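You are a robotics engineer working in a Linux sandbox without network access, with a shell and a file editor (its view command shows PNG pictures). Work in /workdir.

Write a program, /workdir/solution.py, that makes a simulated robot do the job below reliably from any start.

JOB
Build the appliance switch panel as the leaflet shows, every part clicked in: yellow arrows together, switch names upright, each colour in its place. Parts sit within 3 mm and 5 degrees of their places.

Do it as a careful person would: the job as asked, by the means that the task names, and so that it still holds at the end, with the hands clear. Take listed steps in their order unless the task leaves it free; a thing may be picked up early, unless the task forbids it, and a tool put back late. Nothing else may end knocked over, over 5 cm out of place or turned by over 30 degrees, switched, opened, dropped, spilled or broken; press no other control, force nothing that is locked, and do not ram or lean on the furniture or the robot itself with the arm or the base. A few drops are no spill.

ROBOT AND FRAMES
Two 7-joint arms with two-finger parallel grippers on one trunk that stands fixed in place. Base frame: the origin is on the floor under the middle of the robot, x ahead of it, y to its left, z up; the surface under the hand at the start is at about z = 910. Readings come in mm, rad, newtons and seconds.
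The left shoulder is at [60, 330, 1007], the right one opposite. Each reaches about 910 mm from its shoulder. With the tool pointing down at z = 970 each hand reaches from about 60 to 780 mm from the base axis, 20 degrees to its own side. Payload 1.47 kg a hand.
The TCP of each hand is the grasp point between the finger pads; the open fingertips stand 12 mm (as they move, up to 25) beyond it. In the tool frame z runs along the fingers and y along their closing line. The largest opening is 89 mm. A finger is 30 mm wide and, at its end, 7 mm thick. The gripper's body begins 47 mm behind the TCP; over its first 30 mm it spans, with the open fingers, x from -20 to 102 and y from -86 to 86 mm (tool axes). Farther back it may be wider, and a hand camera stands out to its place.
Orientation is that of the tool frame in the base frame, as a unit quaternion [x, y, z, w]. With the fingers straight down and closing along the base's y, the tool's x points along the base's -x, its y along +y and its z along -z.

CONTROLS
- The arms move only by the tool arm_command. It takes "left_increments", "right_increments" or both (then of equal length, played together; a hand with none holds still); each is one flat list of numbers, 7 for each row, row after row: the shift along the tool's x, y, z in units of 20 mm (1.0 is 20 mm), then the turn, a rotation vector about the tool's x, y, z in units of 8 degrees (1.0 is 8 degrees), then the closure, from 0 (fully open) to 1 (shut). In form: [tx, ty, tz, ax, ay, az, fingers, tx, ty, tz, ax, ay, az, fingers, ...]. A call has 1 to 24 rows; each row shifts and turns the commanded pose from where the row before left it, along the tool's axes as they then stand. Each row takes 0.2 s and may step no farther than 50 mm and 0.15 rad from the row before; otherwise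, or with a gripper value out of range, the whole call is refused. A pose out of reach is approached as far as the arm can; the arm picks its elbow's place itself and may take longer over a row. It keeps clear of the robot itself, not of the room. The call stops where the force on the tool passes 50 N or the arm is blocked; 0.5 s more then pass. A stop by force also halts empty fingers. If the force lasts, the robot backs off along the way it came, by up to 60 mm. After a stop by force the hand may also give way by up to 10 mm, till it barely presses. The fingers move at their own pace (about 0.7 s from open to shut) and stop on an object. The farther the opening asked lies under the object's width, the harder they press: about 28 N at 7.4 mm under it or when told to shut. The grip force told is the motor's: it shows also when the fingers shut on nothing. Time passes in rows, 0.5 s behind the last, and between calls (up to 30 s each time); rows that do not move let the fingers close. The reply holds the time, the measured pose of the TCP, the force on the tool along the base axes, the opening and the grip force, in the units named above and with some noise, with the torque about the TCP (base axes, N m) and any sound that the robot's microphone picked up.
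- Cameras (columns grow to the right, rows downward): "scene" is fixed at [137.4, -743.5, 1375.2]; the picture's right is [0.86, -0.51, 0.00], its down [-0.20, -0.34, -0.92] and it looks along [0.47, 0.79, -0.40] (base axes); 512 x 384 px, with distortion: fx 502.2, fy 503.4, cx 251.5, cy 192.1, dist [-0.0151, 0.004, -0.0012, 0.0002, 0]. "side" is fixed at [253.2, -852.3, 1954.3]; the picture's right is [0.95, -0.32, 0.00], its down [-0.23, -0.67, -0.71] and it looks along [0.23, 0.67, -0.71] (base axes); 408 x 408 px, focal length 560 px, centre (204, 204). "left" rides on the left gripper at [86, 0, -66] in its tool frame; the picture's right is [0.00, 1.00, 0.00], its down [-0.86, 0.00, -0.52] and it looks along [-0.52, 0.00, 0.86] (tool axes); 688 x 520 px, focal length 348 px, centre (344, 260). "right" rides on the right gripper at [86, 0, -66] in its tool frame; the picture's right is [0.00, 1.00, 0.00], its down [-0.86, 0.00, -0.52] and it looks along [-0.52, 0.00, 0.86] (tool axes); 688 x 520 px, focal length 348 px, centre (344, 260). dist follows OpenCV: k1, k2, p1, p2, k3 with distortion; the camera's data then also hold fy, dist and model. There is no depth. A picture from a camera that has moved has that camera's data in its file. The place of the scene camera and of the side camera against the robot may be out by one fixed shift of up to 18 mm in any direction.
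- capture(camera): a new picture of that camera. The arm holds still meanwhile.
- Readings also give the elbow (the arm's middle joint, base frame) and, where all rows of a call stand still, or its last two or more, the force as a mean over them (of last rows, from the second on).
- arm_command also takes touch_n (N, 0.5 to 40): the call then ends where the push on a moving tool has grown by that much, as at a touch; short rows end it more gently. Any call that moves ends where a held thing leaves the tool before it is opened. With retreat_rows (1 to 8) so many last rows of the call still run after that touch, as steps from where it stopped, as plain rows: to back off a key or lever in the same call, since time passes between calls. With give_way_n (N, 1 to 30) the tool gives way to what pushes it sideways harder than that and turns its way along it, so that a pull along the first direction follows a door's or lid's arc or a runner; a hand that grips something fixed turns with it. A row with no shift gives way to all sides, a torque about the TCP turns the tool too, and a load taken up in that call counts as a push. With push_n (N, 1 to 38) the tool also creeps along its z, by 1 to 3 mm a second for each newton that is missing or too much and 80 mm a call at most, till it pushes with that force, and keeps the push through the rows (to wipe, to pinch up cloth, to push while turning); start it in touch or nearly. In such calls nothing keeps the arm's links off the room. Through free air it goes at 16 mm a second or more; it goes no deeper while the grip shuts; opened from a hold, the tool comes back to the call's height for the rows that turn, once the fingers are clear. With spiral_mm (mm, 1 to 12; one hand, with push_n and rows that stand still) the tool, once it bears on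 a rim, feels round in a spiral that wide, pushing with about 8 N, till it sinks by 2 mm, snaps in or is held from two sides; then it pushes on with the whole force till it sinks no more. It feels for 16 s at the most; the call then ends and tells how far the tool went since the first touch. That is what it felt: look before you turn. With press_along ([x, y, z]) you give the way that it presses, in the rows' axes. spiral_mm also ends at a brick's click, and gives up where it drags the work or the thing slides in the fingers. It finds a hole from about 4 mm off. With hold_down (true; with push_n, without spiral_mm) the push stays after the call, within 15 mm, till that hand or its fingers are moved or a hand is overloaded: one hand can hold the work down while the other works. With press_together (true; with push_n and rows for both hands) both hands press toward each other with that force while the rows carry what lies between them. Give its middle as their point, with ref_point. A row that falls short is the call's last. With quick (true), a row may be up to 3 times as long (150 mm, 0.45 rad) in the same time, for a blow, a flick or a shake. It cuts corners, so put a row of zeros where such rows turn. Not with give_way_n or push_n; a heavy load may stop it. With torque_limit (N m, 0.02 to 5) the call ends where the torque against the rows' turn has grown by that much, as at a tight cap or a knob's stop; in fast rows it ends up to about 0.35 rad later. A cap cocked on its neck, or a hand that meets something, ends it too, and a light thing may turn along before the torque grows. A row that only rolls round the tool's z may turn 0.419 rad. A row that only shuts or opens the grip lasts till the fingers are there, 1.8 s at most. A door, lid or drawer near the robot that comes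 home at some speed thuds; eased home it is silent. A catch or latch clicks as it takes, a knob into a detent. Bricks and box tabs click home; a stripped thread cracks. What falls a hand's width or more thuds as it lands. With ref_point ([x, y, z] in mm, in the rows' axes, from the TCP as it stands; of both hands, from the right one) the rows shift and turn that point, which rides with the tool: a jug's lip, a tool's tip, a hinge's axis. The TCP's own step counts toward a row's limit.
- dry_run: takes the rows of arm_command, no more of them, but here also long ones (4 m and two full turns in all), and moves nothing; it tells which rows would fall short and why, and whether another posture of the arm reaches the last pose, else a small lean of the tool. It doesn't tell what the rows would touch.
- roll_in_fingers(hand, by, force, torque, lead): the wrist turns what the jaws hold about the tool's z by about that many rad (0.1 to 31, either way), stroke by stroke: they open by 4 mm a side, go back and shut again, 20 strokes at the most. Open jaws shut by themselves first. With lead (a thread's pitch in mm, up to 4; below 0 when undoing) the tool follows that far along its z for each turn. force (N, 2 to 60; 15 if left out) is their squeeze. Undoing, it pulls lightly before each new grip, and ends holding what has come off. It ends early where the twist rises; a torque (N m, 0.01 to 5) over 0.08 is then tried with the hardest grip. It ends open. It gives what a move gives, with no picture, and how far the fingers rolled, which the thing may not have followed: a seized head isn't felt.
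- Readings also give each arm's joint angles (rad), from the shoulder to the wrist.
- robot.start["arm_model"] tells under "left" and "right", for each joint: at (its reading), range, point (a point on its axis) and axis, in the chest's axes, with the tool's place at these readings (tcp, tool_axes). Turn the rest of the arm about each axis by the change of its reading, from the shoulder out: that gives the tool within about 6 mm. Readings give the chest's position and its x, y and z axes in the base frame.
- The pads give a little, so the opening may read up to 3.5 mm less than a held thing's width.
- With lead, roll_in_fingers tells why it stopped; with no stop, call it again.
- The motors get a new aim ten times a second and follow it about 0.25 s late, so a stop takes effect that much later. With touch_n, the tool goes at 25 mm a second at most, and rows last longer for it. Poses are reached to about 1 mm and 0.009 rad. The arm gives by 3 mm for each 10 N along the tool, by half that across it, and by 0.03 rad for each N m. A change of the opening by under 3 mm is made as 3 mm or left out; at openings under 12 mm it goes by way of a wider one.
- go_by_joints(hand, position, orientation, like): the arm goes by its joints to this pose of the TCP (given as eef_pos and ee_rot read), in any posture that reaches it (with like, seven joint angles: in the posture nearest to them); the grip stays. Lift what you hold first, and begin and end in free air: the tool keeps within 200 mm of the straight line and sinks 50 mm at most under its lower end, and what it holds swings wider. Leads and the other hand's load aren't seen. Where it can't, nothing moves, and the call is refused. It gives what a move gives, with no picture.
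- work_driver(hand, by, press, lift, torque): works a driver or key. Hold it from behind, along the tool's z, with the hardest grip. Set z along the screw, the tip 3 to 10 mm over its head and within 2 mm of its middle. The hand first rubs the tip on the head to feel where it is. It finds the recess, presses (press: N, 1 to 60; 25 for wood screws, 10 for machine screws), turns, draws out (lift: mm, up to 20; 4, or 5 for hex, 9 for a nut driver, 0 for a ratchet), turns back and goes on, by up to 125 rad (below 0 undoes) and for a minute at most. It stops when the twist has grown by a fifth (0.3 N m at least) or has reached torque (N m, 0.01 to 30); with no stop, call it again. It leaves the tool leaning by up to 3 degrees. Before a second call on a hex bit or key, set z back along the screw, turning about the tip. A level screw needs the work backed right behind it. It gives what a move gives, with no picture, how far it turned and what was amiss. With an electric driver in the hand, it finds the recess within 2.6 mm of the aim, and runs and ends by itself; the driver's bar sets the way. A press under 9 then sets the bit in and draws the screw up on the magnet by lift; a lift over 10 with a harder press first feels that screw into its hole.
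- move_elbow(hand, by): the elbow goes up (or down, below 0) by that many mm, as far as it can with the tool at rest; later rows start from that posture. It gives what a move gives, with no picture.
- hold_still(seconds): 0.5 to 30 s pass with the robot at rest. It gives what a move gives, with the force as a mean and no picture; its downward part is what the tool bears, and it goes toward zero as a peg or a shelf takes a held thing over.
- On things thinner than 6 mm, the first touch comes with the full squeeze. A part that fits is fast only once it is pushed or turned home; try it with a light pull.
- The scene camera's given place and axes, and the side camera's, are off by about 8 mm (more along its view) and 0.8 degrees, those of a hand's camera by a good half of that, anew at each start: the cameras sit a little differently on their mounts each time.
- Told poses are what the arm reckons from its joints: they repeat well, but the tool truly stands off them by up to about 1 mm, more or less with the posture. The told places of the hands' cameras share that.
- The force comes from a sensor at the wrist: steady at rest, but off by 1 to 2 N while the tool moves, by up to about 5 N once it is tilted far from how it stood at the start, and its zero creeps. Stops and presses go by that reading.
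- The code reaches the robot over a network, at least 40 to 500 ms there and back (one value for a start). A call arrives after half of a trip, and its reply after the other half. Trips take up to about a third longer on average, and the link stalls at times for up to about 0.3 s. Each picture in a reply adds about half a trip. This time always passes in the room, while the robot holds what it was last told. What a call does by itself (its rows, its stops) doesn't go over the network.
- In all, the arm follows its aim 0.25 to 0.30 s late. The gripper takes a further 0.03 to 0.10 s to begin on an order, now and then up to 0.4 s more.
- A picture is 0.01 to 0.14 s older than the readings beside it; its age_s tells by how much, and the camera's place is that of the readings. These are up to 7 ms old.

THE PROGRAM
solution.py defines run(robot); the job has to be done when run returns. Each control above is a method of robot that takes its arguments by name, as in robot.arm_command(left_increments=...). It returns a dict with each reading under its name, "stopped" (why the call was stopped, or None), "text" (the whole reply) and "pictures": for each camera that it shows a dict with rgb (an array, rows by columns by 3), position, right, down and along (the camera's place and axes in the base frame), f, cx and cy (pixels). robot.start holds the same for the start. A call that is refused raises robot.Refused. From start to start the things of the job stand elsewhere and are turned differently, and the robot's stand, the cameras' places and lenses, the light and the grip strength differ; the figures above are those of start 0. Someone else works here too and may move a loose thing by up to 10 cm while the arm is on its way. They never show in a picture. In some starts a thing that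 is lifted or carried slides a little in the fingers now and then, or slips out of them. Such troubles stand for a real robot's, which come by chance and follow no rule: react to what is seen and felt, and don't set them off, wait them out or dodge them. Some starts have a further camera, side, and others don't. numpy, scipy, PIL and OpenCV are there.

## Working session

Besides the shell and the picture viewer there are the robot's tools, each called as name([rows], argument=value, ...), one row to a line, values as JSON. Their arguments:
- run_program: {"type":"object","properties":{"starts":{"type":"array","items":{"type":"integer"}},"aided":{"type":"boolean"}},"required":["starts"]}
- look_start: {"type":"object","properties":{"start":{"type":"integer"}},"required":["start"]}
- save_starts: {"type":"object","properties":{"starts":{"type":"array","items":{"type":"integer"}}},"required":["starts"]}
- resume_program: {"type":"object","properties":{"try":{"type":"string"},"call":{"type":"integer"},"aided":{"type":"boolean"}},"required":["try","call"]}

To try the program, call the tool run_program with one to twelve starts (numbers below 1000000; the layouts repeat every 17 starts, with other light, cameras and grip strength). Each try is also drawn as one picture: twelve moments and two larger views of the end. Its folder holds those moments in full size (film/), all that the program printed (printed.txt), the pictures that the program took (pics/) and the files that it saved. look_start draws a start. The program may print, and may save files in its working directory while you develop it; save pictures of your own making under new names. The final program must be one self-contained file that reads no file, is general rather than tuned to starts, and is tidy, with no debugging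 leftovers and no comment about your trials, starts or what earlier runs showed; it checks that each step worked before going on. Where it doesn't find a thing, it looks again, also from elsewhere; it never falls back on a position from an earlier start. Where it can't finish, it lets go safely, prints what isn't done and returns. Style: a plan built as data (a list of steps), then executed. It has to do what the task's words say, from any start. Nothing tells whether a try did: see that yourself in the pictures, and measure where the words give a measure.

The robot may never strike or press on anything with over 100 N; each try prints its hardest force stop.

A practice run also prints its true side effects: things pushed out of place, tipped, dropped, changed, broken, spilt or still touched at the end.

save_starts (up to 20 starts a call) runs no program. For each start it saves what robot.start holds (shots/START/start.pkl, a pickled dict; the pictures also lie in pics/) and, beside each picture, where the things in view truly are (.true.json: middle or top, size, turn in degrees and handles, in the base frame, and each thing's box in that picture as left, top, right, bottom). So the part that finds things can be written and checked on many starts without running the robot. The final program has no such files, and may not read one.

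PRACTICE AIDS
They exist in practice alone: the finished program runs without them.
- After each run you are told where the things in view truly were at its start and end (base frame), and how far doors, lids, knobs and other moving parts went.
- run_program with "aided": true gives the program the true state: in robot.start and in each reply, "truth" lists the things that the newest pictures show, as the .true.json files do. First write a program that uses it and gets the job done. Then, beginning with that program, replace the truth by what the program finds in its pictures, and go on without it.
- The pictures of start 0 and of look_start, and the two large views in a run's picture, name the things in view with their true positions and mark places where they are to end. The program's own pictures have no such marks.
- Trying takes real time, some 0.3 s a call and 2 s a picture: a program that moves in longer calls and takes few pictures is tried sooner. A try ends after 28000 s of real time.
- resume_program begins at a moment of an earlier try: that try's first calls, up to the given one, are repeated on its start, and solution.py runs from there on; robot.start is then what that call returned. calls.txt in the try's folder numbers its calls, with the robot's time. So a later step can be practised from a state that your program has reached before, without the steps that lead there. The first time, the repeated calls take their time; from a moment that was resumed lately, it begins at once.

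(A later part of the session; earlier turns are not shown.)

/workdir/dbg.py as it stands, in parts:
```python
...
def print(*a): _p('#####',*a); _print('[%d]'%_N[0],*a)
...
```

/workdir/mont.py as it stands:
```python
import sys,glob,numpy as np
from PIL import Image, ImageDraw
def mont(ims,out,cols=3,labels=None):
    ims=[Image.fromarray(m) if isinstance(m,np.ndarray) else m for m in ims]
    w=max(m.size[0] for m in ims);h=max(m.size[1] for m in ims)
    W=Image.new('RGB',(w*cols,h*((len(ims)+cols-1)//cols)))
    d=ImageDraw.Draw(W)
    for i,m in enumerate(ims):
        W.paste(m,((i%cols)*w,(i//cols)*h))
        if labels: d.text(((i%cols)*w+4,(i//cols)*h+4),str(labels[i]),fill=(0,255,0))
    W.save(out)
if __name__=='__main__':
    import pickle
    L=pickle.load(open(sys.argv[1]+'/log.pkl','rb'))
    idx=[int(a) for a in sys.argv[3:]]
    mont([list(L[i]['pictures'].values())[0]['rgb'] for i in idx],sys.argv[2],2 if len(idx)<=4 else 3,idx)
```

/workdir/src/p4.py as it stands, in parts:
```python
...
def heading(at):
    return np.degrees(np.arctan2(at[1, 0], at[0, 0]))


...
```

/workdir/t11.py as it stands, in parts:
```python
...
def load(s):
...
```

```bash
cd /workdir; sed -n 1,370p src/p4.py
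```

```text
# ------------------------------------------------------------------------------------ the robot

class Setback(Exception):
    """Something is not as expected, so that the table has to be looked over again."""


class Slip(Setback):
    """The part has left the fingers."""


class Refusal(Setback):
    """The robot has refused a call."""


class Rig:
    """The robot, of which one arm works while the other rests."""

    def __init__(self, robot):
        self.robot, self.readings, self.arm = robot, robot.start, ARMS[1]
        self.cameras = {arm: Camera() for arm in ARMS}
        self.asked = {arm: WIDE_OPEN for arm in ARMS}
        self.load = None   # what the fingers hold, with its pose in the tool's frame
        self.clicked = False

    def read(self, name):
        return np.array(self.readings[f"{self.arm.name}_{name}"], float)

    @property
    def tool(self):
        return pose(Rotation.from_quat(self.read("ee_rot")).as_matrix(), self.read("eef_pos"))

    @property
    def held(self):
        """The load as a thing in the room."""
        return Thing(self.load.shape, self.tool @ self.load.pose)

    def call(self, control, **arguments):
        try:
            reply = getattr(self.robot, control)(**arguments)
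        except self.robot.Refused as refusal:
            raise Refusal(f"{control} was refused: {refusal}") from None
        self.clicked |= any(line.startswith("heard") and "snap" in line for line in reply["text"].splitlines())
        self.readings = {**self.readings, **reply}
        if self.load and self.read("opening") < 5:
            self.load = None
            raise Slip("the part slipped out of the fingers")
        return reply

    def rows(self, steps, **guards):
        """Runs steps given in the tool's axes, in mm and rad; tells whether they all ran."""
        closure = np.full((len(steps), 1), 1 - self.asked[self.arm] / WIDE_OPEN)
        rows = np.c_[steps / np.repeat([20, np.radians(8)], 3), closure].ravel().tolist()
        return not self.call("arm_command", **{self.arm.name + "_increments": rows}, **guards)["stopped"]

    def line(self, target, step=20, **guards):
        gap = difference(target, self.tool)
        count = int(np.clip(max(length(gap[:3]) / step, length(gap[3:]) / 0.1) + 1, 1, 24))
        way = nudged(self.tool, gap * np.linspace(0, 1, count + 1)[:, None])
        return self.rows(np.array([difference(at, np.eye(4)) for at in inverse(way[:-1]) @ way[1:]]), **guards)

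    def settle(self, target, within, tries=3):
        """Goes to a pose nearby; small corrections are halved, since the arm overshoots them."""
        for _ in range(tries):
            gap = difference(target, self.tool)
            miss = max(length(gap[:3]), 60 * length(gap[3:]))
            if miss > within:
                self.line(target if miss > 2.5 else nudged(self.tool, 0.55 * gap), 10)

    def feel(self, target, force, within):
        """Goes toward a pose until something is touched; tells whether it got close to the pose."""
        for _ in range(2):
            if self.line(target, 2.5, touch_n=force) or length(target[:3, 3] - self.tool[:3, 3]) < within:
                return True
        return False

    def rise(self, height):
        self.line(shift(z=height) @ self.tool, 15)

    def push(self, force, way, count, sideways=0.0, **guards):
        """Presses along a direction for so many rows, each of which may also step sideways."""
        axes = self.tool[:3, :3]
        steps = np.c_[np.broadcast_to(sideways, (count, 3)) @ axes, np.zeros((count, 3))]
        return self.rows(steps, push_n=force, press_along=(way @ axes).tolist(), **guards)

    def push_home(self, way):
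        """Presses ever harder until it clicks, giving way to the force that this builds up sideways."""
        for force in (8, 13, 18, 22, 26, 30, 34, 38, 38):
            felt = self.read("force")
            if not self.push(force, way, 5, (felt - dot(felt, way) * way) / 25) or self.clicked:
                return
        self.line(pose(place=2.5 * way) @ self.tool, 0.5)

    def ease(self, way):
        """Takes the force off after a push."""
        for _ in range(3):
            self.push(1, way, 5)
            if abs(dot(self.read("force"), way)) < 5:
                break

    def fingers(self, opening):
        if opening != self.asked[self.arm]:
            self.asked[self.arm] = opening
            self.load = None if opening else self.load
            self.rows(np.zeros((2, 6)))

    def travel(self, target, things):
        """Goes by the joints to a pose in free air, on a way that keeps clear of the things."""
        goal, strain = self.arm.postures(target[None])
        start, opening = self.read("joint angles"), float(self.read("opening"))
        for care in (1, 0.3) if np.isfinite(strain[0]) else ():
            route = joint_route(self.arm, start, goal[0], opening, things, self.load, care)
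            if route:
                if not all(self.swing(*leg) for leg in zip(route, route[1:])):
                    raise Setback("the arm was stopped on its way")
                return
        raise Setback("there is no free way for the arm")

    def swing(self, start, end, longest=1.0):
        """Goes evenly from one posture to another, in pieces that the robot accepts; tells whether it arrived."""
        way = np.linspace(start, end, 2 + int(np.abs((end - start) * (1, 1, 1, 1, 1, 1, 0.65)).max() / longest))
        for first, last in zip(way, way[1:]):
            at = self.arm.links(last)[2]
            try:
                arrived = not self.call("go_by_joints", hand=self.arm.name, position=at[:3, 3].tolist(),
                                        orientation=Rotation.from_matrix(at[:3, :3]).as_quat().tolist(),
                                        like=last.tolist())["stopped"]
            except Refusal:
                arrived = self.swing(first, last, longest / 3) if longest > 0.2 else self.line(at)
            if not arrived:
                return False
        return True

    def turning(self, tools):
        """How far the tool has to turn to get to each pose, from 0 to 4 for a half turn."""
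        return 3 - np.einsum("nij,ij->n", tools[:, :3, :3], self.tool[:3, :3])

    def use(self, arm, things):
        if arm is not self.arm:
            self.travel(self.arm.rest, things)
            self.arm = arm

    def look(self):
        picture = self.call("capture", camera=self.arm.name)["pictures"][self.arm.name]
        return View(picture, self.cameras[self.arm], self.tool, float(self.read("opening")))


# ------------------------------------------------------------------------------------ the table

# Where the left camera surveys from: its place, and the hand's turn and tilt. The right one mirrors it.
SURVEY = [(420, 200, 1210, 180, 31), (560, 450, 1190, 180, 31), (730, 420, 1190, 180, 31),
          (730, 230, 1190, 180, 31), (730, 40, 1190, 180, 31), (560, 40, 1190, 180, 31),
          (560, 230, 1190, 180, 31), (540, 290, 1170, 270, 8), (540, 100, 1170, 90, 8), (520, 150, 1220, 10, -22)]
WIDER_SURVEY = [(490, 100, 1180, 180, 3), (490, 350, 1180, 180, 3), (440, 530, 1190, 180, 31),
                (620, 600, 1190, 180, 31)]   # in addition, once parts may have been moved
UNEXPLORED = Thing(Shape([block((330, 900), 700, (0, 120)), block((800, 1100), 700, (0, 280))]), shift(z=TABLE))
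USUAL_HEIGHTS = {FRAME: TABLE + 28, PLATE: TABLE + 33}
BOARD_PLACES = {FRAME: (-210, -40), PLATE: (215, -40)}


def heading(at):
    return np.degrees(np.arctan2(at[1, 0], at[0, 0]))


def level(at, height):
    return shift(*at[:2, 3], height) @ turn(Z, heading(at))


class Scene:
    """What is known about the things on the table."""

    def __init__(self, rig, undone):
        self.rig, self.undone = rig, undone   # the steps whose parts are still loose
        self.panel = None   # the box with all that is clicked into it
        self.fixtures, self.loose = [], []
        self.spots = []   # bare places on the table

    def things(self, but=None):
        if self.panel is None:
            return [TABLE_TOP, UNEXPLORED]
        return [TABLE_TOP, *self.fixtures, *self.cover(but)]

    def cover(self, but=None):
        """The things that may hide another one."""
        return [thing for thing in (self.panel, *self.loose) if thing is not but]

    def seat(self, step):
        return self.panel.pose @ shift(*step.seat)

    def on_panel(self, part):
        return length(part.middle[:2] - self.panel.pose[:2, 3]) < 100 and part.middle[2] > TABLE + 70

    def survey(self, again):
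        """Looks the table over and finds the panel and the loose parts."""
        rig, views, stations = self.rig, [], WIDER_SURVEY * again + SURVEY
        aside = shift(*RANDOM.uniform(-25, 5, 2) * again)
        for arm in sorted(ARMS, key=lambda arm: arm is not rig.arm):
            rig.use(arm, self.things())
            rig.fingers(WIDE_OPEN)
            for x, y, z, yaw, tilt in stations:
                lens = aside @ shift(x, y * arm.side, z) @ turn(Z, yaw * arm.side) @ turn(Y, tilt) @ DOWNWARD
                rig.travel(lens @ shift(*-LENS[:3, 3]), self.things())
                views.append(rig.look())
            learn_wood(rig.cameras[arm], views[-len(SURVEY):])
        self.interpret(views, [step.shape for step in self.undone])

    def interpret(self, views, wanted):
        panel, sheets = self.find_panel_and_sheets(views, [shape for shape in (FRAME, PLATE) if shape in wanted])
        if not self.fixtures:
            self.fixtures = [self.find_board(views, sheets, panel), self.find_leaflet(views, panel)]
        known, middle = [panel, self.fixtures[1], *sheets], self.fixtures[0].pose[1, 3]
        area = (230, 860), (middle - 570, middle + 620)
        for shape in (MODULE, CARRIER):
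            known += find_parts(shape, wanted.count(shape), views, known, area)
        self.panel, self.loose = panel, known[2:]
        for part in self.loose[len(sheets):]:
            self.read_name(part, views)
        spots = grid((315, 345, 375), np.arange(-360, 361, 40), (TABLE,))
        bare = foreignness(views, [], (spots[:, None] + grid((-30, 0, 30), (-30, 0, 30), (0,))).reshape(-1, 3))
        self.spots = spots[bare.reshape(len(spots), -1).mean(1) < -0.2]

    def find_panel_and_sheets(self, views, shapes):
        """Finds the large things; the first time, that also shows how the cameras sit on their mounts."""
        overhead = [view for view in views if view.told[2, 2] < -0.98 and view.told[0, 3] < 650]
        if self.panel is None:
            panel = find_large(BOX, overhead, shift(z=TABLE + 94), np.arange(0, 90, 6))
            face_arrow(panel, views, [0, 90, 180, 270])
        else:
            area = [(place - 120, place + 120) for place in self.panel.pose[:2, 3]]
            stance = pose(self.panel.pose[:3, :3], (0, 0, self.panel.pose[2, 3]))
            panel = find_large(self.panel.shape, overhead, stance, np.arange(-30, 31, 5), area, 6)
        sheets = [find_large(shape, overhead, shift(z=USUAL_HEIGHTS[shape]), np.arange(0, 180, 6)) for shape in shapes]
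        for sheet in sheets:
            sheet.pose = level(sheet.pose, USUAL_HEIGHTS[sheet.shape])
        beliefs = [stiffness(5, 3)] + [stiffness((5, 5, 0.5), (0.2, 0.2, 3))] * len(sheets)
        align([panel, *sheets], views, beliefs, (14, 12, 10, 8, 6, 4, 3, 3),
              cameras=list(self.rig.cameras.values()) if self.panel is None else [])
        View.map.cache_clear()
        if agreement(panel, views) < 0.6:
            raise Setback("the box is not seen clearly")
        for sheet in sheets:
            for height in (TABLE + 24, TABLE + 12, TABLE + 40, panel.pose[2, 3] + 12):
                if agreement(sheet, views, [panel]) < 0.7:
                    trial = find_large(sheet.shape, overhead, shift(z=height), np.arange(0, 180, 6), leans=6)
                    align([trial], views, [stiffness(8, 8)], (8, 6, 4, 3, 3), [panel])
                    sheet.pose = max(sheet, trial, key=lambda one: agreement(one, views, [panel])).pose
            sheet.name = "grid frame" if sheet.shape is FRAME else "face plate"
        return panel, [sheet for sheet in sheets if agreement(sheet, views, [panel]) > 0.55]

    @staticmethod
    def find_board(views, sheets, panel):
        """The parts board, starting from the frame and the plate that lie on its rails."""
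        if not sheets:
            raise Setback("the parts board is not seen")
        trials = []
        for sheet in sheets:
            at = level(sheet.pose, TABLE + 9) @ turn(Z, 180 * (sheet.pose[0, 1] < 0))
            trials.append(Thing(BOARD, at @ shift(*np.negative(BOARD_PLACES[sheet.shape]))))
            align(trials[-1:], views, [stiffness((1, 1, 0.1), (0.01, 0.01, 0.3))], (4, 3), [panel, *sheets])
        return max(trials, key=lambda trial: agreement(trial, views, [panel, *sheets], 2))

    @staticmethod
    def find_leaflet(views, panel):
        facing = [view for view in views if view.told[0, 3] > 650 or view.told[0, 2] > 0.3]
        leaflet = find_large(LEAFLET, facing, shift(z=TABLE) @ turn(X, 63.3), np.arange(-110, -69, 2),
                             ((700, 950), (-300, 300)), 6)
        align([leaflet], facing, [stiffness((10, 10, 0.5), (0.5, 0.5, 3))], (12, 8, 5, 3), [panel])
        return leaflet

    def search_panel(self, shape, seat):
        """Looks for a small part that has fallen onto the panel, or has been left in its opening."""
        panel, middle = self.panel, self.panel.pose[:3, 3]
        panel.views = []
        for _ in range(3):
            self.look_at(panel, middle, 220)
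        trials = [Thing(shape, panel.pose @ shift(x, seat[1], seat[2] + 1)) for x in range(seat[0], 26, 5)]
        for trial in trials:
            align([trial], panel.views, [stiffness(2, 2)], (4, 3, 2), [panel])
        trials.append(find_small(shape, panel.views, near(middle, 78, middle[2] + np.array([0, 11])), [panel])[0])
        scores = [credit(trial, panel.views, [panel]) for trial in trials]
        if max(scores) > 0.75:
            self.loose.append(trials[np.argmax(scores)])

    def read_name(self, part, views):
        """Reads from the pictures which part it is and which way round; tells whether they show it well."""
        if part.shape is FRAME:
            return face_arrow(part, views, [0, 180], [self.panel])
        if part.shape is CARRIER:
            clear = read_colour(part, views, self.cover(part))
            name_carriers([one for one in self.loose if one.redness],
                          [step.name for step in self.undone if step.shape is CARRIER])
            return clear
        return part.shape is PLATE or read_face(part, views, self.cover(part))

    def look_at(self, thing, point, distance):
        """Takes a close picture of a thing: of its front if that is still unread, and from a new side."""
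        rig = self.rig
        for farther in (1, 1.3, 1.6):
            tools, sights = viewpoints(point, distance * farther, self.things(thing))
            costs = crowding(tools, gripper_blocks(WIDE_OPEN), [thing], 18) + RANDOM.uniform(0, 0.1, len(tools))
            costs += 0.6 * (1 - sights[:, 2]) + 1.5 * (not thing.sure) * (1 - np.minimum(sights @ thing.pose[:3, 2], 0.8))
            for view in thing.views:
                costs += 6 * np.maximum(sights @ unit(view.pose[:3, 3] - point) - 0.65, 0)
            costs = np.array([costs + effort(arm, tools, 30, self.things())
                              + (0.08 * rig.turning(tools) if arm is rig.arm else 0.45) for arm in ARMS])
            if np.isfinite(costs).any():
                arm, best = np.unravel_index(costs.argmin(), costs.shape)
                rig.use(ARMS[arm], self.things())
                rig.travel(tools[best], self.things())
                rig.fingers(WIDE_OPEN)
                thing.views.append(rig.look())
                return
        raise Setback("there is no place to look from")

    def inspect(self, part):
        """Measures where a part lies, and reads its name, in close pictures from two sides."""
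        small, cover = part.shape in SIDE_GRIPS, self.cover(part)
        while len(part.views) < 2:
            self.look_at(part, part.middle + 20 * Z * self.on_panel(part), 165 if small else 230)
        align([part], part.views, [stiffness(2, 4) if small else stiffness(2, 1)], (6, 4, 3, 2), cover)
        if small:
            lowest = carry(part.pose, part.shape.corners)[:, 2].min()
            places = near(part.middle, 12) if lowest < TABLE + 20 else near(part.middle, 12, (lowest,))
            found = find_small(part.shape, part.views, places, cover)[0]
            if credit(found, part.views, cover) > credit(part, part.views, cover) + 0.04:
                part.sure &= dot(found.pose[:3, 2], part.pose[:3, 2]) > 0.9
                part.pose = found.pose @ turn(Z, 180 * (dot(found.pose[:3, 1], part.pose[:3, 1]) < 0))
        if agreement(part, part.views, cover) < 0.6:
            raise Setback(f"the {part.name or 'part'} is not where it was")
        part.sure |= self.read_name(part, part.views)

    def inspect_box(self):
        """Measures the empty box and reads its arrow in close pictures."""
        box, cover = self.panel, self.cover(self.panel)
        while len(box.views) < 2 or not box.sure:
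            if len(box.views) > 4:
                raise Setback("the box's arrow is not seen")
            self.look_at(box, box.pose[:3, 3], 210)
            align([box], box.views, [stiffness(2, 1)], (6, 4, 3, 2), cover)
            box.sure = box.sure or face_arrow(box, box.views, [0, 90, 180, 270], cover)
        if agreement(box, box.views, cover) < 0.6:
            raise Setback("the box is not where it was")

    def track_panel(self, view, held):
        """Follows the panel, which gives a little as parts are pressed into it."""
        steps = np.arange(-9, 10, 3)
        guesses = chain(self.panel.pose, pose(place=grid(steps, steps, (0,))), turn(Z, np.arange(-4, 5, 2)))
        if refit(self.panel, guesses, view, stiffness((1, 1, 0.3), (0.15, 0.15, 0.5)), [held]) < 0.6:
            raise Setback("the panel is not where it was")

    def free_places(self, part, attitude):
        """Poses in which a part can be set down on the bare table, and a cost for each."""
        others = [*self.fixtures, *self.cover(part)]
        room = gaps(pose(place=self.spots), np.array([block(1, 1, (5, 6))]), others, 150).min(1)
        costs = np.maximum(110 - room, 0) / 60 + np.abs(np.abs(self.spots[:, 1]) - 160) / 600
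        costs[room < 45] = np.inf
        chosen = []
        while len(chosen) < 5 and np.isfinite(costs).any():
            chosen.append((self.spots[costs.argmin()], costs.min()))
            costs[length(self.spots - chosen[-1][0]) < 100] = np.inf
        if not chosen:
            raise Setback("there is no free place on the table")
        spots, costs = map(np.array, zip(*chosen))
        poses = chain(pose(place=spots), resting(part.shape, turn(Z, np.arange(0, 360, 20)) @ attitude))
        return poses, np.repeat(costs, len(poses) // len(spots)) + RANDOM.uniform(0, 0.05, len(poses))

    def table_moves(self, part, at, attitudes, sorts):
        """The moves that bring a part from a pose onto the bare table, with the first sort of grip that can."""
        targets = [self.free_places(part, attitude) for attitude in attitudes]
```

```bash
cd /workdir; sed -n 371,730p src/p4.py
```

```text
        for grips in sorts:
            found = [move for places, costs in targets
                     for move in moves(at, places, grips, self.things(part), target_costs=costs)]
            if found:
                return sorted(found, key=lambda move: move.cost)
        return []

    def rough_move(self, part):
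        """A move that brings a part out of a tight place onto the bare table, lying as it does."""
        attitude = pose(part.pose[:3, :3])
        found = [move for grips in rough_grips(part) for move in self.table_moves(part, part.pose, [attitude], [grips])[:1]]
        return min(found, key=lambda move: move.cost, default=None)


# -------------------------------------------------------------------------------------- the job

@dataclass(eq=False)
class Step:
    name: str
    shape: Shape
    seat: tuple   # where the part's front ends up, from the middle of the box's rim
    aim: float = 0   # how far along x beside its seat the part enters, clear of the wall or its neighbour
    snug: bool = False   # whether it is then slid back until it touches them
    straddle: float = 0   # how far apart the fingertips stand on it, clear of its rocker or its slot

    @property
    def yaws(self):
        """The ways round that the part may go in."""
        return [0] if self.shape is FRAME or "switch" in self.name else [0, 180]


PLAN = [
    Step("grid frame", FRAME, (0, 0, 0)),
    Step("red switch", MODULE, (-25, 33, 11), aim=1, snug=True, straddle=32),
    Step("blue switch", MODULE, (0, 33, 11), aim=1, snug=True, straddle=32),
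    Step("black switch", MODULE, (25, 33, 11), aim=0.4, straddle=32),
    Step("fuse module", MODULE, (-25, -33, 11), aim=1, snug=True, straddle=23),
    Step("fuse module", MODULE, (0, -33, 11), aim=1, snug=True, straddle=23),
    Step("fuse module", MODULE, (25, -33, 11), aim=0.4, straddle=23),
    Step("face plate", PLATE, (0, 0, 10)),
    Step("brown fuse carrier", CARRIER, (-25, -33, 22)),
    Step("black fuse carrier", CARRIER, (0, -33, 22)),
    Step("red fuse carrier", CARRIER, (25, -33, 22)),
]


@dataclass
class Fit:
    """Heights above its seat that a part passes on its way in."""
    clear: float   # it is clear of its neighbours
    entry: float   # it is held by its opening
    catch: float   # it lies on its catch


FITS = {FRAME: Fit(5, 3.3, 2), MODULE: Fit(37, 20, 2), PLATE: Fit(15, 9, 2), CARRIER: Fit(14, 8, 5.8)}
HOVER = 20
STANDING, LYING = np.eye(4)[None], turn(Y, [90, -90])
RUB = np.diff([(i / 8 * np.cos(0.75 * i), i / 8 * np.sin(0.75 * i), 0) for i in range(25)], axis=0)   # a small spiral
MOST_SETBACKS, MOST_ROUNDS = 10, 24


def best_pair(found, onward, count):
    """Of so many moves to different targets, the one that is easiest together with the move onward."""
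    totals = {}
    for move in found:
        target = tuple(move.target.ravel().round(1))
        if len(totals) < count and target not in totals:
            totals[target] = [(move.cost + then.cost, move) for then in onward(move.target)[:1]]
    return min(sum(totals.values(), []), key=lambda pair: pair[0], default=(0, None))[1]


class Builder:
    def __init__(self, robot):
        self.rig, self.undone = Rig(robot), list(PLAN)
        self.scene = Scene(self.rig, self.undone)
        self.origin = None   # the part in the hand, where it was picked up, and with which grips

    def work(self):
        """Takes the steps of the plan in their order, and looks again after each setback."""
        for setbacks in range(MOST_SETBACKS + 1):
            try:
                self.let_go()
                self.scene.survey(again=setbacks > 0)
                while self.undone:
                    self.install(self.undone[0])
            except Setback as setback:
                print(f"Setback: {setback}.")
            if not self.undone:
                break
        try:
            self.let_go()
            self.rig.travel(self.rig.arm.rest, self.scene.things())
        except Setback as setback:
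            print(f"The hand did not get to its rest: {setback}.")

    def install(self, step):
        """Brings one part to its seat, by way of the table if it has to be gripped anew."""
        rig, scene = self.rig, self.scene
        for _ in range(MOST_ROUNDS):
            if step.shape is FRAME:
                scene.inspect_box()
            part = self.likeliest(step)
            if len(part.views) < 2:
                scene.inspect(part)
                continue
            part, move, homing = self.next_move(part, step)
            rig.clicked = False
            try:
                if not self.pick(part, move):
                    rig.clicked |= length(part.pose[:3, 3] - scene.seat(step)[:3, 3]) < 3
                    self.press(part, step)
                elif homing:
                    self.insert(part, step, move)
                    self.press(part, step)
                else:
                    self.set_down(part, move.target)
            finally:
                if rig.clicked:
                    self.done(part, step)
            if rig.clicked:
                return
        raise Setback(f"the {step.name} does not go in")

    def done(self, part, step):
        self.scene.loose.remove(part)
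        self.scene.panel.shape = joined(self.scene.panel.shape, part.shape, np.array(step.seat))
        self.undone.remove(step)
        print(f"The {step.name} is clicked in.")

    def likeliest(self, step):
        """The loose part that is most likely to be the one that a step needs.

        The carriers are told apart by comparing them, so that any that is unread comes first.
        """
        def candidates():
            return [part for part in self.scene.loose
                    if part.shape is step.shape and (part.name == step.name or not part.sure)]

        if not candidates() and step.shape in SIDE_GRIPS:
            self.scene.search_panel(step.shape, step.seat)
        if not candidates():
            raise Setback(f"the {step.name} is not to be seen")
        return max(candidates(), key=lambda part: (
            part.shape is CARRIER and not (part.sure or len(part.views) > 1),
            part.name == step.name, not part.name, round(part.pose[2, 2]), -part.middle[0]))

    def next_move(self, part, step):
        """The best move for a part: home, else upright onto the table, else down on its side in a handier
        way, else just out into the open; failing that, a move that gets a neighbour out of its way.

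        Gives the part to be moved, the move and whether it goes home.
        """
        scene, sorts = self.scene, SIDE_GRIPS.get(part.shape)
        seat, grips = scene.seat(step), HOME_GRIPS[part.shape]

        def home(at):
            found = [moves(at, (seat @ way)[None], replace(grips, poses=way @ grips.poses), scene.things(part),
                           FITS[part.shape].clear + HOVER, homing=True) for way in turn(Z, step.yaws)]
            return sorted(sum(found, []), key=lambda move: move.cost)

        found = home(part.pose) if part.sure and part.pose[2, 2] > 0.8 else []
        if found:
            return part, found[0], True
        if sorts:
            move = best_pair(scene.table_moves(part, part.pose, STANDING, sorts[:3]), home, 16)
            if not move:
                found = scene.table_moves(part, part.pose, LYING, sorts)
                move = best_pair(found[::len(found) // 40 + 1],
                                 lambda at: scene.table_moves(part, at, STANDING, sorts[:1]), 12)
            move = move or scene.rough_move(part)
            if move:
                return part, move, False
        others = [other for other in scene.loose if other is not part and other.shape in SIDE_GRIPS
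                  and gaps(other.pose[None], other.shape.blocks, [part], 60).min() < 60]
        for other in sorted(others, key=lambda other: length(other.middle - part.middle)):
            scene.inspect(other)
            found = scene.table_moves(other, other.pose, LYING, SIDE_GRIPS[other.shape])
            move = found[0] if found else scene.rough_move(other)
            if move:
                return other, move, False
        raise Setback(f"no grip on the {step.name} is free")

    def pick(self, part, move):
        """Grips a part and lifts it. Gives False if it turns out to be fast in the panel."""
        rig, scene, grips = self.rig, self.scene, move.grips
        rig.use(move.arm, scene.things())
        rig.fingers(grips.opening)
        rig.travel(shift(z=PICK_LIFT) @ part.pose @ move.grip, scene.things())
        view, cover = rig.look(), scene.cover(part)
        belief = stiffness(1, 2) if part.shape in SIDE_GRIPS else stiffness(1, 0.5)
        align([part], [*part.views, view], [belief], (4, 3, 2), cover)
        if agreement(part, [view], cover, 2.5) < 0.45:
            raise Setback(f"the {part.name or 'part'} is no longer there")
        tool, part.views = part.pose @ move.grip, []
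        rig.settle(shift(z=PICK_LIFT - 10) @ tool, 1, 2)
        if not rig.feel(tool, 6, 1.5):
            raise Setback("the fingers met something")
        rig.settle(tool, 0.8, 2)
        rig.fingers(0)
        if not (grips.width - 5 if grips.square else 9) < rig.read("opening") < grips.width + 5:
            rig.fingers(grips.opening)
            raise Setback("the fingers did not close on the part")
        rig.load, self.origin = Thing(part.shape, inverse(rig.tool) @ part.pose), (part, part.pose, grips)
        if scene.on_panel(part) and not rig.feel(shift(z=8) @ tool, 6, 3):
            rig.line(tool)
            rig.fingers(grips.opening)
            rig.rise(PICK_LIFT)
            return False
        rig.load.pose = inverse(move.grip)
        rig.rise(PICK_LIFT)
        return True

    def check_hold(self, view):
        """Finds in a picture how far the part has slid down or swung in the fingers."""
        load, tool = self.rig.load, self.rig.tool
        held, pads = self.rig.held, shift(z=fingertip(view.opening) - 5)
        down = unit(-tool[2, :3] * (1, 0, 1))
        swings = np.arange(-30, 31, 5) * (1 if load.shape in SIDE_GRIPS else 0.5)
        guesses = chain(tool @ pads, pose(place=np.outer(np.arange(-3, 13, 1.5), down)), turn(Y, swings),
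                        inverse(pads) @ load.pose)
        axes = tool[:3, :3] @ np.array([np.cross(Y, down), Y, down]).T
        refit(held, guesses, view, stiffness((0.25, 0.4, 0.7), (0.5, 1.5, 0.5), axes))
        load.pose = inverse(tool) @ held.pose

    def feel_hold(self, seat):
        """Stands the carrier in the hand on the bar of the plate, to feel how far it has slid down."""
        rig, panel = self.rig, self.scene.panel
        standing, down = panel.pose @ shift(0, -seat[1, 3], 13) @ seat, -panel.pose[:3, 2]
        rig.line(shift(z=14) @ standing @ inverse(rig.load.pose), 15)
        rig.push(5, down, 16)
        slide = dot(standing[:3, 3] - rig.held.pose[:3, 3], down)
        rig.load.pose = inverse(rig.tool) @ pose(place=slide * down) @ rig.held.pose
        rig.rise(7)
        if not -6 < slide < 14:
            raise Setback("the carrier does not stand in the fingers as it should")

    def set_down(self, part, target):
        """Sets the part in the hand down at a pose, lets go and takes a picture of it."""
        rig, things, grips = self.rig, self.scene.things(part), self.origin[2]
        planned = target @ inverse(rig.load.pose)
        rig.travel(shift(z=PICK_LIFT) @ planned, things)
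        if grips.square:
            self.check_hold(rig.look())
        tool = target @ inverse(rig.load.pose)
        if np.isinf(crowding(tool[None], grips.gripper, things, 0) + effort(rig.arm, tool[None], 0, things))[0]:
            lowest = [carry(at, part.shape.corners)[:, 2].min() for at in (target, planned @ rig.load.pose)]
            tool = shift(z=lowest[0] - lowest[1]) @ planned
        rig.line(shift(z=12) @ tool, 15)
        rig.feel(shift(z=-8) @ tool, 2.5, 11)
        part.pose, part.sure = rig.held.pose, part.sure and grips.square
        rig.fingers(grips.opening)
        rig.rise(PICK_LIFT)
        part.views = [rig.look()]

    def insert(self, part, step, move):
        """Sets the part in the hand into its seat, pushes it home and lets go."""
        rig, panel, load = self.rig, self.scene.panel, self.rig.load
        seat, down, panel.views = inverse(panel.pose) @ move.target, -panel.pose[:3, 2], []
        rig.travel(shift(z=FITS[step.shape].clear + HOVER) @ move.target @ move.grip, self.scene.things(part))
        try:
            if self.lower(step, seat) and not rig.clicked:
                if step.snug:
                    rig.line(pose(place=-4.5 * panel.pose[:3, 0]) @ rig.tool, 0.4, touch_n=4)
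                rig.push_home(down)
            rig.ease(down)
            rig.fingers(move.grips.width + 7)
        except Slip:
            print(f"The {step.name} left the fingers over its seat.")
        part.pose = rig.tool @ load.pose
        rig.rise(30)

    def lower(self, step, seat):
        """Lowers the part in the hand into its opening; tells whether it is deep enough to be pushed home.

        The plate only goes down until it touches, since the fingers that hold it stand on the modules.
        """
        rig, panel, fit = self.rig, self.scene.panel, FITS[step.shape]

        def tool_at(above):
            return panel.pose @ shift(step.aim, 0, above) @ seat @ inverse(rig.load.pose)

        def height():
            return 0 if rig.clicked else (inverse(panel.pose @ seat) @ rig.held.pose)[2, 3]

        for reach in (4, 6, 8):
            self.take_aim(seat)
            along, down = panel.pose[:3, 0], -panel.pose[:3, 2]
            rig.settle(tool_at(fit.clear + 4), 0.5, 4)
            rig.push(5, down, min(fit.clear // 2 + 8, 24))
            if step.shape is PLATE:
                return False
            if height() < -5:
                raise Setback(f"the {step.name} finds nothing to rest on")
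            before = np.inf
            while fit.entry < height() < before - 1.5:
                before = height()
                rig.push(10, down, 2, spiral_mm=reach)
            for side in (1.5, -3) if step.shape is MODULE else ():
                if height() > fit.catch + 3:
                    rig.push(5, down, 10, side * along / 10)
            if height() < fit.entry:
                return height() < fit.catch + 3
            rig.ease(down)
            rig.line(tool_at(fit.clear + HOVER), 10)
        raise Setback(f"the {step.name} does not find its opening")

    def take_aim(self, seat):
        """Checks how the part sits in the fingers, and where the panel is, unless the frame hides it."""
        rig, view = self.rig, self.rig.look()
        if rig.load.shape is not CARRIER:
            self.check_hold(view)
        if rig.load.shape is not FRAME:
            self.scene.track_panel(view, rig.held)
        if rig.load.shape is CARRIER:
            self.feel_hold(seat)

    def press(self, part, step):
        """Presses a part that has not clicked yet with the fingertips, and rubs it in if it is caught."""
        rig, seat, fit = self.rig, self.scene.seat(step), FITS[step.shape]
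        if rig.clicked:
            return
        touches, down = top_grips(step.straddle, (0,), 0), -seat[:3, 2]
        tools = seat @ touches.poses
        tool = tools[np.argmin(touches.costs + effort(rig.arm, tools, 45, [TABLE_TOP]) + 0.1 * rig.turning(tools))]

        def height():
            return dot(tool[:3, 3] - rig.tool[:3, 3], down)

        rig.fingers(touches.opening)
        rig.travel(shift(z=45) @ tool, self.scene.things())
        if rig.feel(pose(place=-16 * down) @ tool, 5, 2):
            rig.settle(pose(place=-16 * down) @ tool, 0.7, 2)
            rig.push(6, down, 14)
            for way in (RUB, -RUB):
                if height() > fit.catch + 1.2 and not rig.clicked:
                    rig.push(5, down, len(way), way)
                    rig.push(6, down, 8, -way.sum(0) / 8)
            if height() > -3:
                part.pose = seat @ shift(z=max(height(), 0))
            if -3 < height() < fit.catch + 2 and not rig.clicked:
                rig.push_home(down)
            rig.ease(down)
        rig.rise(35)

    def let_go(self):
        """Puts back what the hand holds, and lifts the hand clear."""
        rig = self.rig
        if rig.tool[2, 3] < TABLE + 190:
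            rig.rise(40)
        if rig.load:
            self.set_down(*self.origin[:2])


def run(robot):
    builder = Builder(robot)
    builder.work()
    if builder.undone:
        print("Not done: " + ", ".join(step.name for step in builder.undone) + ".")
    else:
        print("The panel is built.")
```

```bash
cd /workdir; cat dbg.py mk.sh ed.py rl.py t11.py
```

```text
# ======================= debug harness (not part of the final file)
import time as _t, pickle as _pk, traceback as _tb
np.set_printoptions(precision=1, suppress=True, linewidth=220)
_T0=_t.time(); _N=[0,0]; _TRUTH={}; _PICS=[]; _LOG=open('dbg.txt','w'); _print=print
def _p(*a):
    _print('%4.0f'%(_t.time()-_T0),*a,file=_LOG,flush=True)
def print(*a): _p('#####',*a); _print('[%d]'%_N[0],*a)
_call=Rig.call
def _c(self,control,**k):
    _N[0]+=1; r=None
    try:
        r=_call(self,control,**k); return r
    except Refusal as e: _p('REFUSED',str(e)[:150]); raise
    finally:
        R=self.readings; h=self.arm.name
        if control=='capture' and r:
            self._truth=r.get('truth') or []
        else:
            ex={a:b for a,b in k.items() if a in('touch_n','push_n','spiral_mm')}
            n=len(k.get(h+'_increments',[]))//7
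            notes=[x[:70] for x in R['text'].split('\n') if x.startswith(('heard','the ')) ]
            _p('    c%d'%_N[0],h[0],control[:3],n or '',ex or '',np.array(R[h+'_eef_pos']),'F',np.array(R[h+'_force']),'o',R[h+'_opening'],(R['stopped'] or '')[18:90],notes or '',
               ('dq %.2f'%np.abs(np.array(R[h+'_joint angles'])-k['like']).max()) if 'like' in k else '')
Rig.call=_c
_look=Rig.look
def _l(self):
    v=_look(self); v.n=_N[1]; _N[1]+=1; v.truth=self._truth; v.hand=self.arm.name
    _PICS.append(dict(n=v.n,hand=v.hand,jpg=cv2.imencode('.png',v.rgb)[1] if 0 else None,told=v.told,tool=v.tool,opening=v.opening,truth=v.truth,call=_N[0]))
    _p('    c%d'%_N[0],'PIC',v.n); return v
Rig.look=_l
def _err(t,views):
    tr=[x for v in views[-1:] for x in v.truth]
    if not tr: return ''
    key={FRAME:'grid',PLATE:'plate',MODULE:'module',CARRIER:'carrier'}.get(t.shape,'back box')
    tr=[x for x in tr if key in x['name']]
    if not tr: return ''
    mid=t.middle if key!='back box' else carry(t.pose,np.array([[0,0,-42.5]]))[0]
    x=min(tr,key=lambda x:length(mid-x['centre']))
    return 'TRUE %s d%s tilt %.0f/%s yaw %.1f/%s'%(x['name'],mid+t.pose[:3,2]*2*('switch' in x['name'])-x['centre'],np.degrees(np.arccos(min(t.pose[2,2],1))),x['tilt'],heading(t.pose),x['yaw'])
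def _ov(tag,v,things):
    im=v.rgb.copy()
    for t,col in zip(things,((0,255,0),(255,0,255),(0,200,255))*9):
        P=carry(t.pose,t.shape.points); ok=~v.hidden(P,things)
        for q in v.project(P)[ok]: cv2.circle(im,(int(q[0]*8),int(q[1]*8)),7,col,-1,cv2.LINE_AA,3)
    cv2.putText(im,'%d %s'%(v.n,tag),(4,16),0,.55,(0,255,0),2); cv2.imwrite('ov_%03d_%s.jpg'%(v.n,tag),im[...,::-1],[1,88])
def _wrap(cls,name,after=None):
    f=getattr(cls,name)
    def g(self,*a,**k):
        _p(name,*[x.name for x in a if isinstance(x,(Thing,Step))]); r=None
        try: r=f(self,*a,**k); return r
        finally:
            if after:
                try: after(self,r,*a)
                except Exception: _p(_tb.format_exc())
    setattr(cls,name,g)
def _a_int(s,r,views,w):
    _p('  mounts',[difference(c.mount,np.eye(4))*(1,1,1,57,57,57) for c in s.rig.cameras.values()],'spots',len(s.spots))
    _STATE.append(([c.mount for c in s.rig.cameras.values()],[(c.wood_tint,c.wood_light) for c in s.rig.cameras.values()]))
    if s.panel:
        class V: truth=[x for v in views for x in v.truth]
        for t in [s.panel]+s.loose+s.fixtures: _p('  ',t.name,t.middle,'%.0f'%heading(t.pose),'%.2f'%agreement(t,best_views(views,t.middle,[]) or views,[o for o in s.cover(t) if o is not t]),_err(t,[V]) if t not in s.fixtures else '')
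        for v in views[5:7]+views[15:17]: _ov('survey',v,[s.panel]+s.loose+s.fixtures)
_STATE=[]; MOST_SETBACKS=6
_wrap(Scene,'interpret',_a_int)
def _a_ins(s,r,t):
    _p('  ->',t.name,t.sure,'red %.2f'%t.redness if t.redness else '',t.middle,'z',np.round(t.pose[:3,2],2).tolist(),'agr',np.array([agreement(t,[v],s.cover(t)) for v in t.views])*100,_err(t,t.views))
    for v in t.views[:2]: _ov('insp',v,[t])
_wrap(Scene,'inspect',_a_ins)
_ib=Scene.inspect_box
def _ib2(s):
    n=len(s.panel.views); _ib(s); t=s.panel
    if len(t.views)>n:
        _p('  box',t.pose[:3,3],'agr',np.array([agreement(t,[v]) for v in t.views])*100,_err(t,t.views))
        for v in t.views: _ov('box',v,[t])
Scene.inspect_box=_ib2
def _a_nm(s,r,*a):
    if r:
        part,m,h=r; A=part.pose@m.grip; B=m.target@m.grip
        _p('  MOVE',part.name,'HOME' if h else 'up' if m.target[2,2]>.9 else 'lying',m.arm.name,'cost %.1f'%m.cost,'w %.0f/%.0f'%(m.grips.width,m.grips.opening),'' if m.grips.square else 'ROUGH','tilt %.0f -> %.0f'%tuple(np.degrees(np.arccos(-T[2,2]))*np.sign(T[2,0]+1e-6) for T in(A,B)),m.target[:3,3])
_wrap(Builder,'next_move',_a_nm)
for _n in('pick','set_down','insert','press','let_go'): _wrap(Builder,_n)
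_wrap(Scene,'search_panel')
_ch=Builder.check_hold
def _ch2(s,v):
    old=s.rig.load.pose; _PICS[v.n]['hold']=([FRAME,PLATE,MODULE,CARRIER].index(s.rig.load.shape),old); _ch(s,v); t=s.rig.held; d=difference(s.rig.load.pose,old)*(1,1,1,57,57,57)
    _p('  hold',d,'agr %.2f'%agreement(t,[v]),_err(t,[v])); _ov('hold',v,[t]); return t
Builder.check_hold=_ch2
_fh=Builder.feel_hold
def _fh2(s,seat):
    old=s.rig.load.pose
    try: _fh(s,seat)
    finally:
        if s.rig.load: _p('  felt',difference(s.rig.load.pose,old)[:3])
Builder.feel_hold=_fh2
_tp=Scene.track_panel
def _tp2(s,v,held):
    old=s.panel.pose; _PICS[v.n]['panel']=(old,len(s.panel.shape.blocks),held.pose)
    try: _tp(s,v,held)
    finally:
        t=s.panel; _p('  panel',difference(t.pose,old)*(1,1,1,57,57,57),'agr %.2f'%agreement(t,[v],[held],2),_err(t,[v])); _ov('hold',v,[held,t])
Scene.track_panel=_tp2
_al=align
def align(things,views,beliefs,reaches=(4,3,2),others=(),cameras=()):
    import sys; fn=sys._getframe(1).f_code.co_name; old=things[0].pose
    _al(things,views,beliefs,reaches,others,cameras)
    if fn in('pick',):
        t=things[0]; _p('  align',fn,difference(t.pose,old)*(1,1,1,57,57,57),'agr %.2f'%agreement(t,views[-1:],others,2.5 if fn=='pick' else 2),_err(t,views))
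        _ov(fn,views[-1],[t]+(list(others) if fn!='pick' else []))
_run=run
def run(robot):
    try: _run(robot)
    except Exception: print(_tb.format_exc())
    _pk.dump((_PICS,_STATE),open('pics.pkl','wb')); import resource; _print('MB',resource.getrusage(0).ru_maxrss//1024,'cpu %.0f'%_t.process_time(),'calls',_N,'real %.0f'%(_t.time()-_T0))
#!/bin/sh
cd /workdir; cat src/p1.py src/p2.py src/p3.py src/p4.py > solution.py; [ "$1" = final ] || cat dbg.py >> solution.py; python3 -m py_compile solution.py; wc -l solution.py
def sub(f,a,b):
    s=open(f).read(); assert s.count(a)==1,(f,a,s.count(a)); open(f,'w').write(s.replace(a,b))
def between(f,a,z,b):
    s=open(f).read(); assert s.count(a)==1,(f,a,s.count(a)); i=s.index(a); j=s.index(z,i+len(a)); open(f,'w').write(s[:i]+b+s[j:])
import time,sys,pickle,glob,json
exec(''.join(open(f'src/p{i}.py').read() for i in(1,2,3,4)))
from PIL import Image
from mont import mont
np.set_printoptions(precision=1,suppress=True,linewidth=200)
class Run:
    def __init__(s,n):
        s.d=glob.glob('runs/%03d_*'%n if isinstance(n,int) else 'runs/'+n)[0]; s.pics,s.state=pickle.load(open(s.d+'/pics.pkl','rb'))[:2]
        s.cams={}
        for i,h in enumerate(('left','right')):
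            c=s.cams[h]=Camera(); c.mount=s.state[0][0][i]; c.wood_tint,c.wood_light=s.state[0][1][i]
        s.files=[(np.array(json.load(open(f))['position']),f[:-5]+'.png') for f in sorted(glob.glob(s.d+'/pics/*.json')) if 'true' not in f and ('left' in f or 'right' in f)]
    def view(s,n):
        p=s.pics[n]; T=p['told']; c=[(abs(i-n-2),f) for i,(q,f) in enumerate(s.files) if length(q-T[:3,3])<0.06]; f=min(c)[1]
        v=View(dict(rgb=np.array(Image.open(f).convert('RGB')),position=T[:3,3],right=T[:3,0],down=T[:3,1],along=T[:3,2],f=347.5,cx=344,cy=260),s.cams[p['hand']],p['tool'],p['opening']); v.truth=p['truth']; v.n=n; v.info=p; return v
def draw(v,things):
    im=v.rgb.copy()
    for t,col in zip(things,((0,255,0),(255,0,255),(0,200,255))*9):
        P=carry(t.pose,t.shape.points); ok=~v.hidden(P,things)
        for q in v.project(P)[ok]: cv2.circle(im,(int(q[0]*8),int(q[1]*8)),9,col,-1,cv2.LINE_AA,3)
    return im
import time,sys,pickle
exec(''.join(open(f'src/p{i}.py').read() for i in(1,2,3,4)))
np.set_printoptions(precision=1,suppress=True,linewidth=200)
class Fake:
    class Refused(Exception): pass
    def __init__(s,n):
        s.start=dict(pickle.load(open(f'shots/{n}/start.pkl','rb'))); s.n=0
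    def go_by_joints(s,hand,position,like,orientation):
        s.n+=1; return {'text':'','stopped':None,hand+'_eef_pos':position,hand+'_ee_rot':orientation,hand+'_joint angles':like}
def put(rig,T):
    a,c=rig.arm.postures(T[None]); assert np.isfinite(c[0]); h=rig.arm.name
    rig.readings={**rig.readings,**rig.robot.go_by_joints(h,T[:3,3],a[0],Rotation.from_matrix(T[:3,:3]).as_quat())}
def fingers(rig,o): rig.readings={**rig.readings,rig.arm.name+'_opening':o}
class FV:
    def __init__(s,T): s.pose=T@LENS
Rig.fingers=fingers; Rig.look=lambda r:FV(r.tool)
def load(s):
    b=Builder(Fake(s)); sc=b.scene; rig=b.rig
    sc.interpret=lambda *a:0
    globals()['learn_wood']=lambda *a:0
    sc.survey(False)
    th,sc.spots=pickle.load(open(f'v/scene{s}.pkl','rb')); th=[Thing([FRAME,PLATE,MODULE,CARRIER,BOX,BOARD,LEAFLET][i],p,n) for i,p,n in th]
    if s==1:
        t=[t for t in th if t.name=='brown fuse carrier'][0]; t.pose=shift(619,281,943.8)@turn(Z,169)
    sc.panel,sc.fixtures,sc.loose=th[0],th[1:3],th[3:]
    return b,sc,rig
def sim(s):
    t0=time.time(); b,sc,rig=load(s); out=[]
    def insp(p):
        while len(p.views)<2: sc.look_at(p,p.middle,165 if p.shape in SIDE_GRIPS else 230)
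        p.sure=True
    sc.inspect=insp
    for i in range(2): sc.look_at(sc.panel,sc.panel.pose[:3,3],210)
    for step in PLAN:
        o=step.name[:3]+step.name.split()[1][0]+':'
        for k in range(6):
          try:
            part=b.likeliest(step); insp(part); p,m,h=b.next_move(part,step)
            tl=lambda T:'%.0f'%(np.degrees(np.arccos(min(1,-T[2,2])))*np.sign(T[2,0]+1e-6))
            sort=[g is m.grips for g in SIDE_GRIPS.get(p.shape,[])]
            o+=' %s%s%s%s(%s>%s c%.1f)'%('' if p is part else 'NEIGH',m.arm.name[0],'H' if h else 'U' if m.target[2,2]>.9 else 'L',sort.index(True) or '' if any(sort) else 'ROUGH' if not h else '',tl(p.pose@m.grip),tl(m.target@m.grip),m.cost) if not h or m.cost>1.3 else ''
            rig.use(m.arm,sc.things()); rig.fingers(m.grips.opening); rig.travel(shift(z=45)@p.pose@m.grip,sc.things())
            rig.fingers(m.grips.width); rig.load=Thing(p.shape,inverse(m.grip))
            rig.travel(shift(z=FITS[p.shape].clear+HOVER if h else 45)@m.target@m.grip,sc.things(p)); rig.load=None
            if h:
                sc.loose.remove(p); sc.panel.shape=joined(sc.panel.shape,p.shape,np.array(step.seat)); break
            p.pose=m.target if m.grips.square else shift(*m.target[:2,3],910)@resting(p.shape,(turn(Z,heading(m.target@m.grip))@turn(Y,90))[None])[0]; p.views=[rig.look()]
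          except Setback as e:
            o+=' !!!'+str(e); rig.load=None; put(rig,rig.arm.rest)
            if k>1: break
        out.append(o)
    print(s,'t%.0f'%(time.time()-t0),rig.robot.n,' | '.join(out),flush=True)
if __name__=='__main__':
    for s in map(int,sys.argv[1:]): sim(s)
```

```bash
cd /workdir; export OMP_NUM_THREADS=1 OPENBLAS_NUM_THREADS=1; cat > t40.py <<'E'
from rl import *
import matplotlib
for s in range(17):
    th,spots=pickle.load(open(f'v/scene{s}.pkl','rb'))
    print(s,'box',th[0][1][:3,3],'%.0f'%heading(th[0][1]),'board',th[1][1][:3,3],'%.0f'%heading(th[1][1]),'leaf',th[2][1][:3,3],len(spots))
E
sed -i '/import matplotlib/d' t40.py; python3 t40.py; cat t38.py | head -40; cat t23.py
```

```text
0 box [ 477.   -39.4 1003.9] 165 board [554.5 -28.4 919. ] -91 leaf [768.2 120.2 912.3] 57
1 box [ 601.2  -66.4 1003.9] -89 board [616.4 -66.2 918.9] -89 leaf [865.7 -51.5 912.8] 57
2 box [ 563.4  -87.8 1003.8] 174 board [585.9 -67.3 918.9] -87 leaf [802.2 -94.2 913.9] 57
3 box [ 454.2   22.  1002.9] -2 board [569.1  48.5 919. ] -88 leaf [801.9  76.9 914.1] 54
4 box [ 535.7   86.1 1003.4] 1 board [556.2  98.1 918.7] -93 leaf [777.5 121.5 911.3] 57
5 box [ 472.8  -67.9 1003.6] 92 board [595.2 -49.8 918.8] -90 leaf [807.6 -75.7 910.6] 55
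6 box [ 536.6   67.9 1003.7] -175 board [596.5  49.6 918.9] -90 leaf [820.   74.  914.6] 57
7 box [ 589.9  -18.8 1004.2] 166 board [577.   -6.  918.9] -91 leaf [799.7 -91.  914.6] 57
8 box [ 597.9  -29.6 1004.1] -70 board [573.9 -29.1 919.1] -86 leaf [819.1  44.2 911.2] 57
9 box [ 515.1  -51.3 1004.3] 173 board [594.9 -56.  919.1] -92 leaf [ 808.1 -109.2  910.8] 57
10 box [ 516.    14.7 1003.5] 0 board [567.2 -11.5 918.7] -97 leaf [767.9 -69.2 913.7] 57
11 box [ 523.2   66.4 1004. ] -84 board [537.7  67.5 919. ] -84 leaf [795.3 -15.4 912.2] 57
12 box [ 576.9   45.9 1003.6] -87 board [591.9  46.6 918.9] -87 leaf [810.   53.4 913.3] 57
13 box [ 581.4  100.4 1003.7] -90 board [596.4 100.1 919. ] -90 leaf [806.3 143.5 912.3] 57
14 box [ 627.9  -61.7 1003.4] 166 board [596.  -49.5 918.8] -90 leaf [805.9 -11.6 913.3] 57
15 box [ 570.8  -58.2 1003.4] -86 board [585.5 -56.9 918.8] -86 leaf [764.5 -80.5 913.6] 57
16 box [ 440.9  -43.7 1001.1] -5 board [595.9 -51.  919.1] -90 leaf [813.    4.2 913.1] 54
import glob,pickle,re,os,numpy as np
np.set_printoptions(precision=0,suppress=True,linewidth=200)
for d in sorted(glob.glob('runs/0[12]*')):
    if not os.path.exists(d+'/dbg.txt'): continue
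    L=open(d+'/dbg.txt').read().split('\n')
    try: pics=pickle.load(open(d+'/pics.pkl','rb'))[0]
    except Exception: pics=[]
    prev=None; act=''; mv=''
    for i,l in enumerate(L):
        m=re.match(r'\s*\d+ (pick|set_down|insert|press) (.*)',l)
        if m: act=m[1]+' '+m[2][:18]
        if 'MOVE' in l: mv=l[12:]
        m=re.search(r' c(\d+) . (...) .*?\[([^\]]*)\] F.* o (\S+)',l)
        if m:
            p=np.array(m[3].split(),float); c=int(m[1])
            if float(m[4])<3 and po>9 and i+2<len(L) and ('slipped' in L[i+1] or 'left the' in L[i+1]):
                key='carrier' if 'carrier' in act else 'module' if 'module' in act or 'switch' in act else act.split()[1]
                B=[x for q in pics if q['call']<c for x in q['truth'] if key in x['name']]
                A=[x for q in pics if c<q['call']<c+130 for x in q['truth'] if key in x['name']]
                new={(x['name'],tuple(np.round(np.array(x['centre'])/3)*3),x['tilt']) for x in A if all(np.linalg.norm(np.subtract(x['centre'],y['centre']))>4 for y in B)}
                print(d[5:],c,act,m[2],prev,'->',p,'thud' if 'thud' in l+L[i+3] else '',[(n[:5],[int(k) for k in q],t) for n,q,t in new][:3])
            prev=p; po=float(m[4])
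# survey regression: small parts found vs truth
import time,sys,pickle
import rl; from rl import *
from z1 import truths,survey
def views_for(s):
    if s.isdigit():
        cams={a:Camera() for a in ARMS}; L=survey(int(s)); V=[]
        for l in L[2:11]+L[12:21]+L[:2]:
            h,p=list(l['pictures'].items())[0]; st=l['state']
            V.append(View(p,cams[ARMS[h=='right']],pose(Rotation.from_quat(st[h+'_ee_rot']).as_matrix(),st[h+'_eef_pos']),st[h+'_opening']))
        for c in cams.values(): learn_wood(c,[v for v in V if v.camera is c])
        return cams,V,truths(L)
    R=Run(s); V=[R.view(i) for i in range(20)]; T={}
    for c in R.cams.values(): c.mount=np.eye(4)
    for v in V:
        for t in v.truth: T[t['name']+str(tuple(np.round(np.array(t['centre'])/9)))]=t
    return {a:R.cams[a.name] for a in ARMS},V,T
_b=blobs; NB=[]
def bl(*a,**k):
    r=_b(*a,**k); NB.append(len(r)); return r
rl.blobs=bl
SC=[]; _f=find_small
def fs(*a):
    r=_f(*a); SC.append(float(r[1])); return r
rl.find_small=fs
for s in sys.argv[1:]:
    t0=time.time(); cams,V,T=views_for(s); NB.clear(); SC.clear()
    class G: cameras=cams
    S=Scene(G,list(PLAN)); S.interpret(V,[x.shape for x in PLAN]); out=[]
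    for k,t in T.items():
        if 'module' in k or 'carrier' in k:
            p=min(S.loose[2:],key=lambda p:length(p.middle-t['centre'])); d=length(p.middle-t['centre']); tilt=np.degrees(np.arccos(np.clip(p.pose[2,2],-1,1)))
            if d>4 or abs(tilt-t['tilt'])>12 or (p.name and p.name not in k): out.append('%s d %.0f tilt %.0f/%d %s'%(k[:18],d,tilt,t['tilt'],p.name))
    import resource; print('MB',resource.getrusage(0).ru_maxrss//1024,[(p.name[:3],round(float(p.redness),2)) for p in S.loose if p.redness]); sc=sorted([round(x,2) for x in SC]); print(s,[x for x in sc if 0.52<x<0.85],len(S.loose),'blobs',NB,'%.0fs'%(time.time()-t0),out,flush=True)
```

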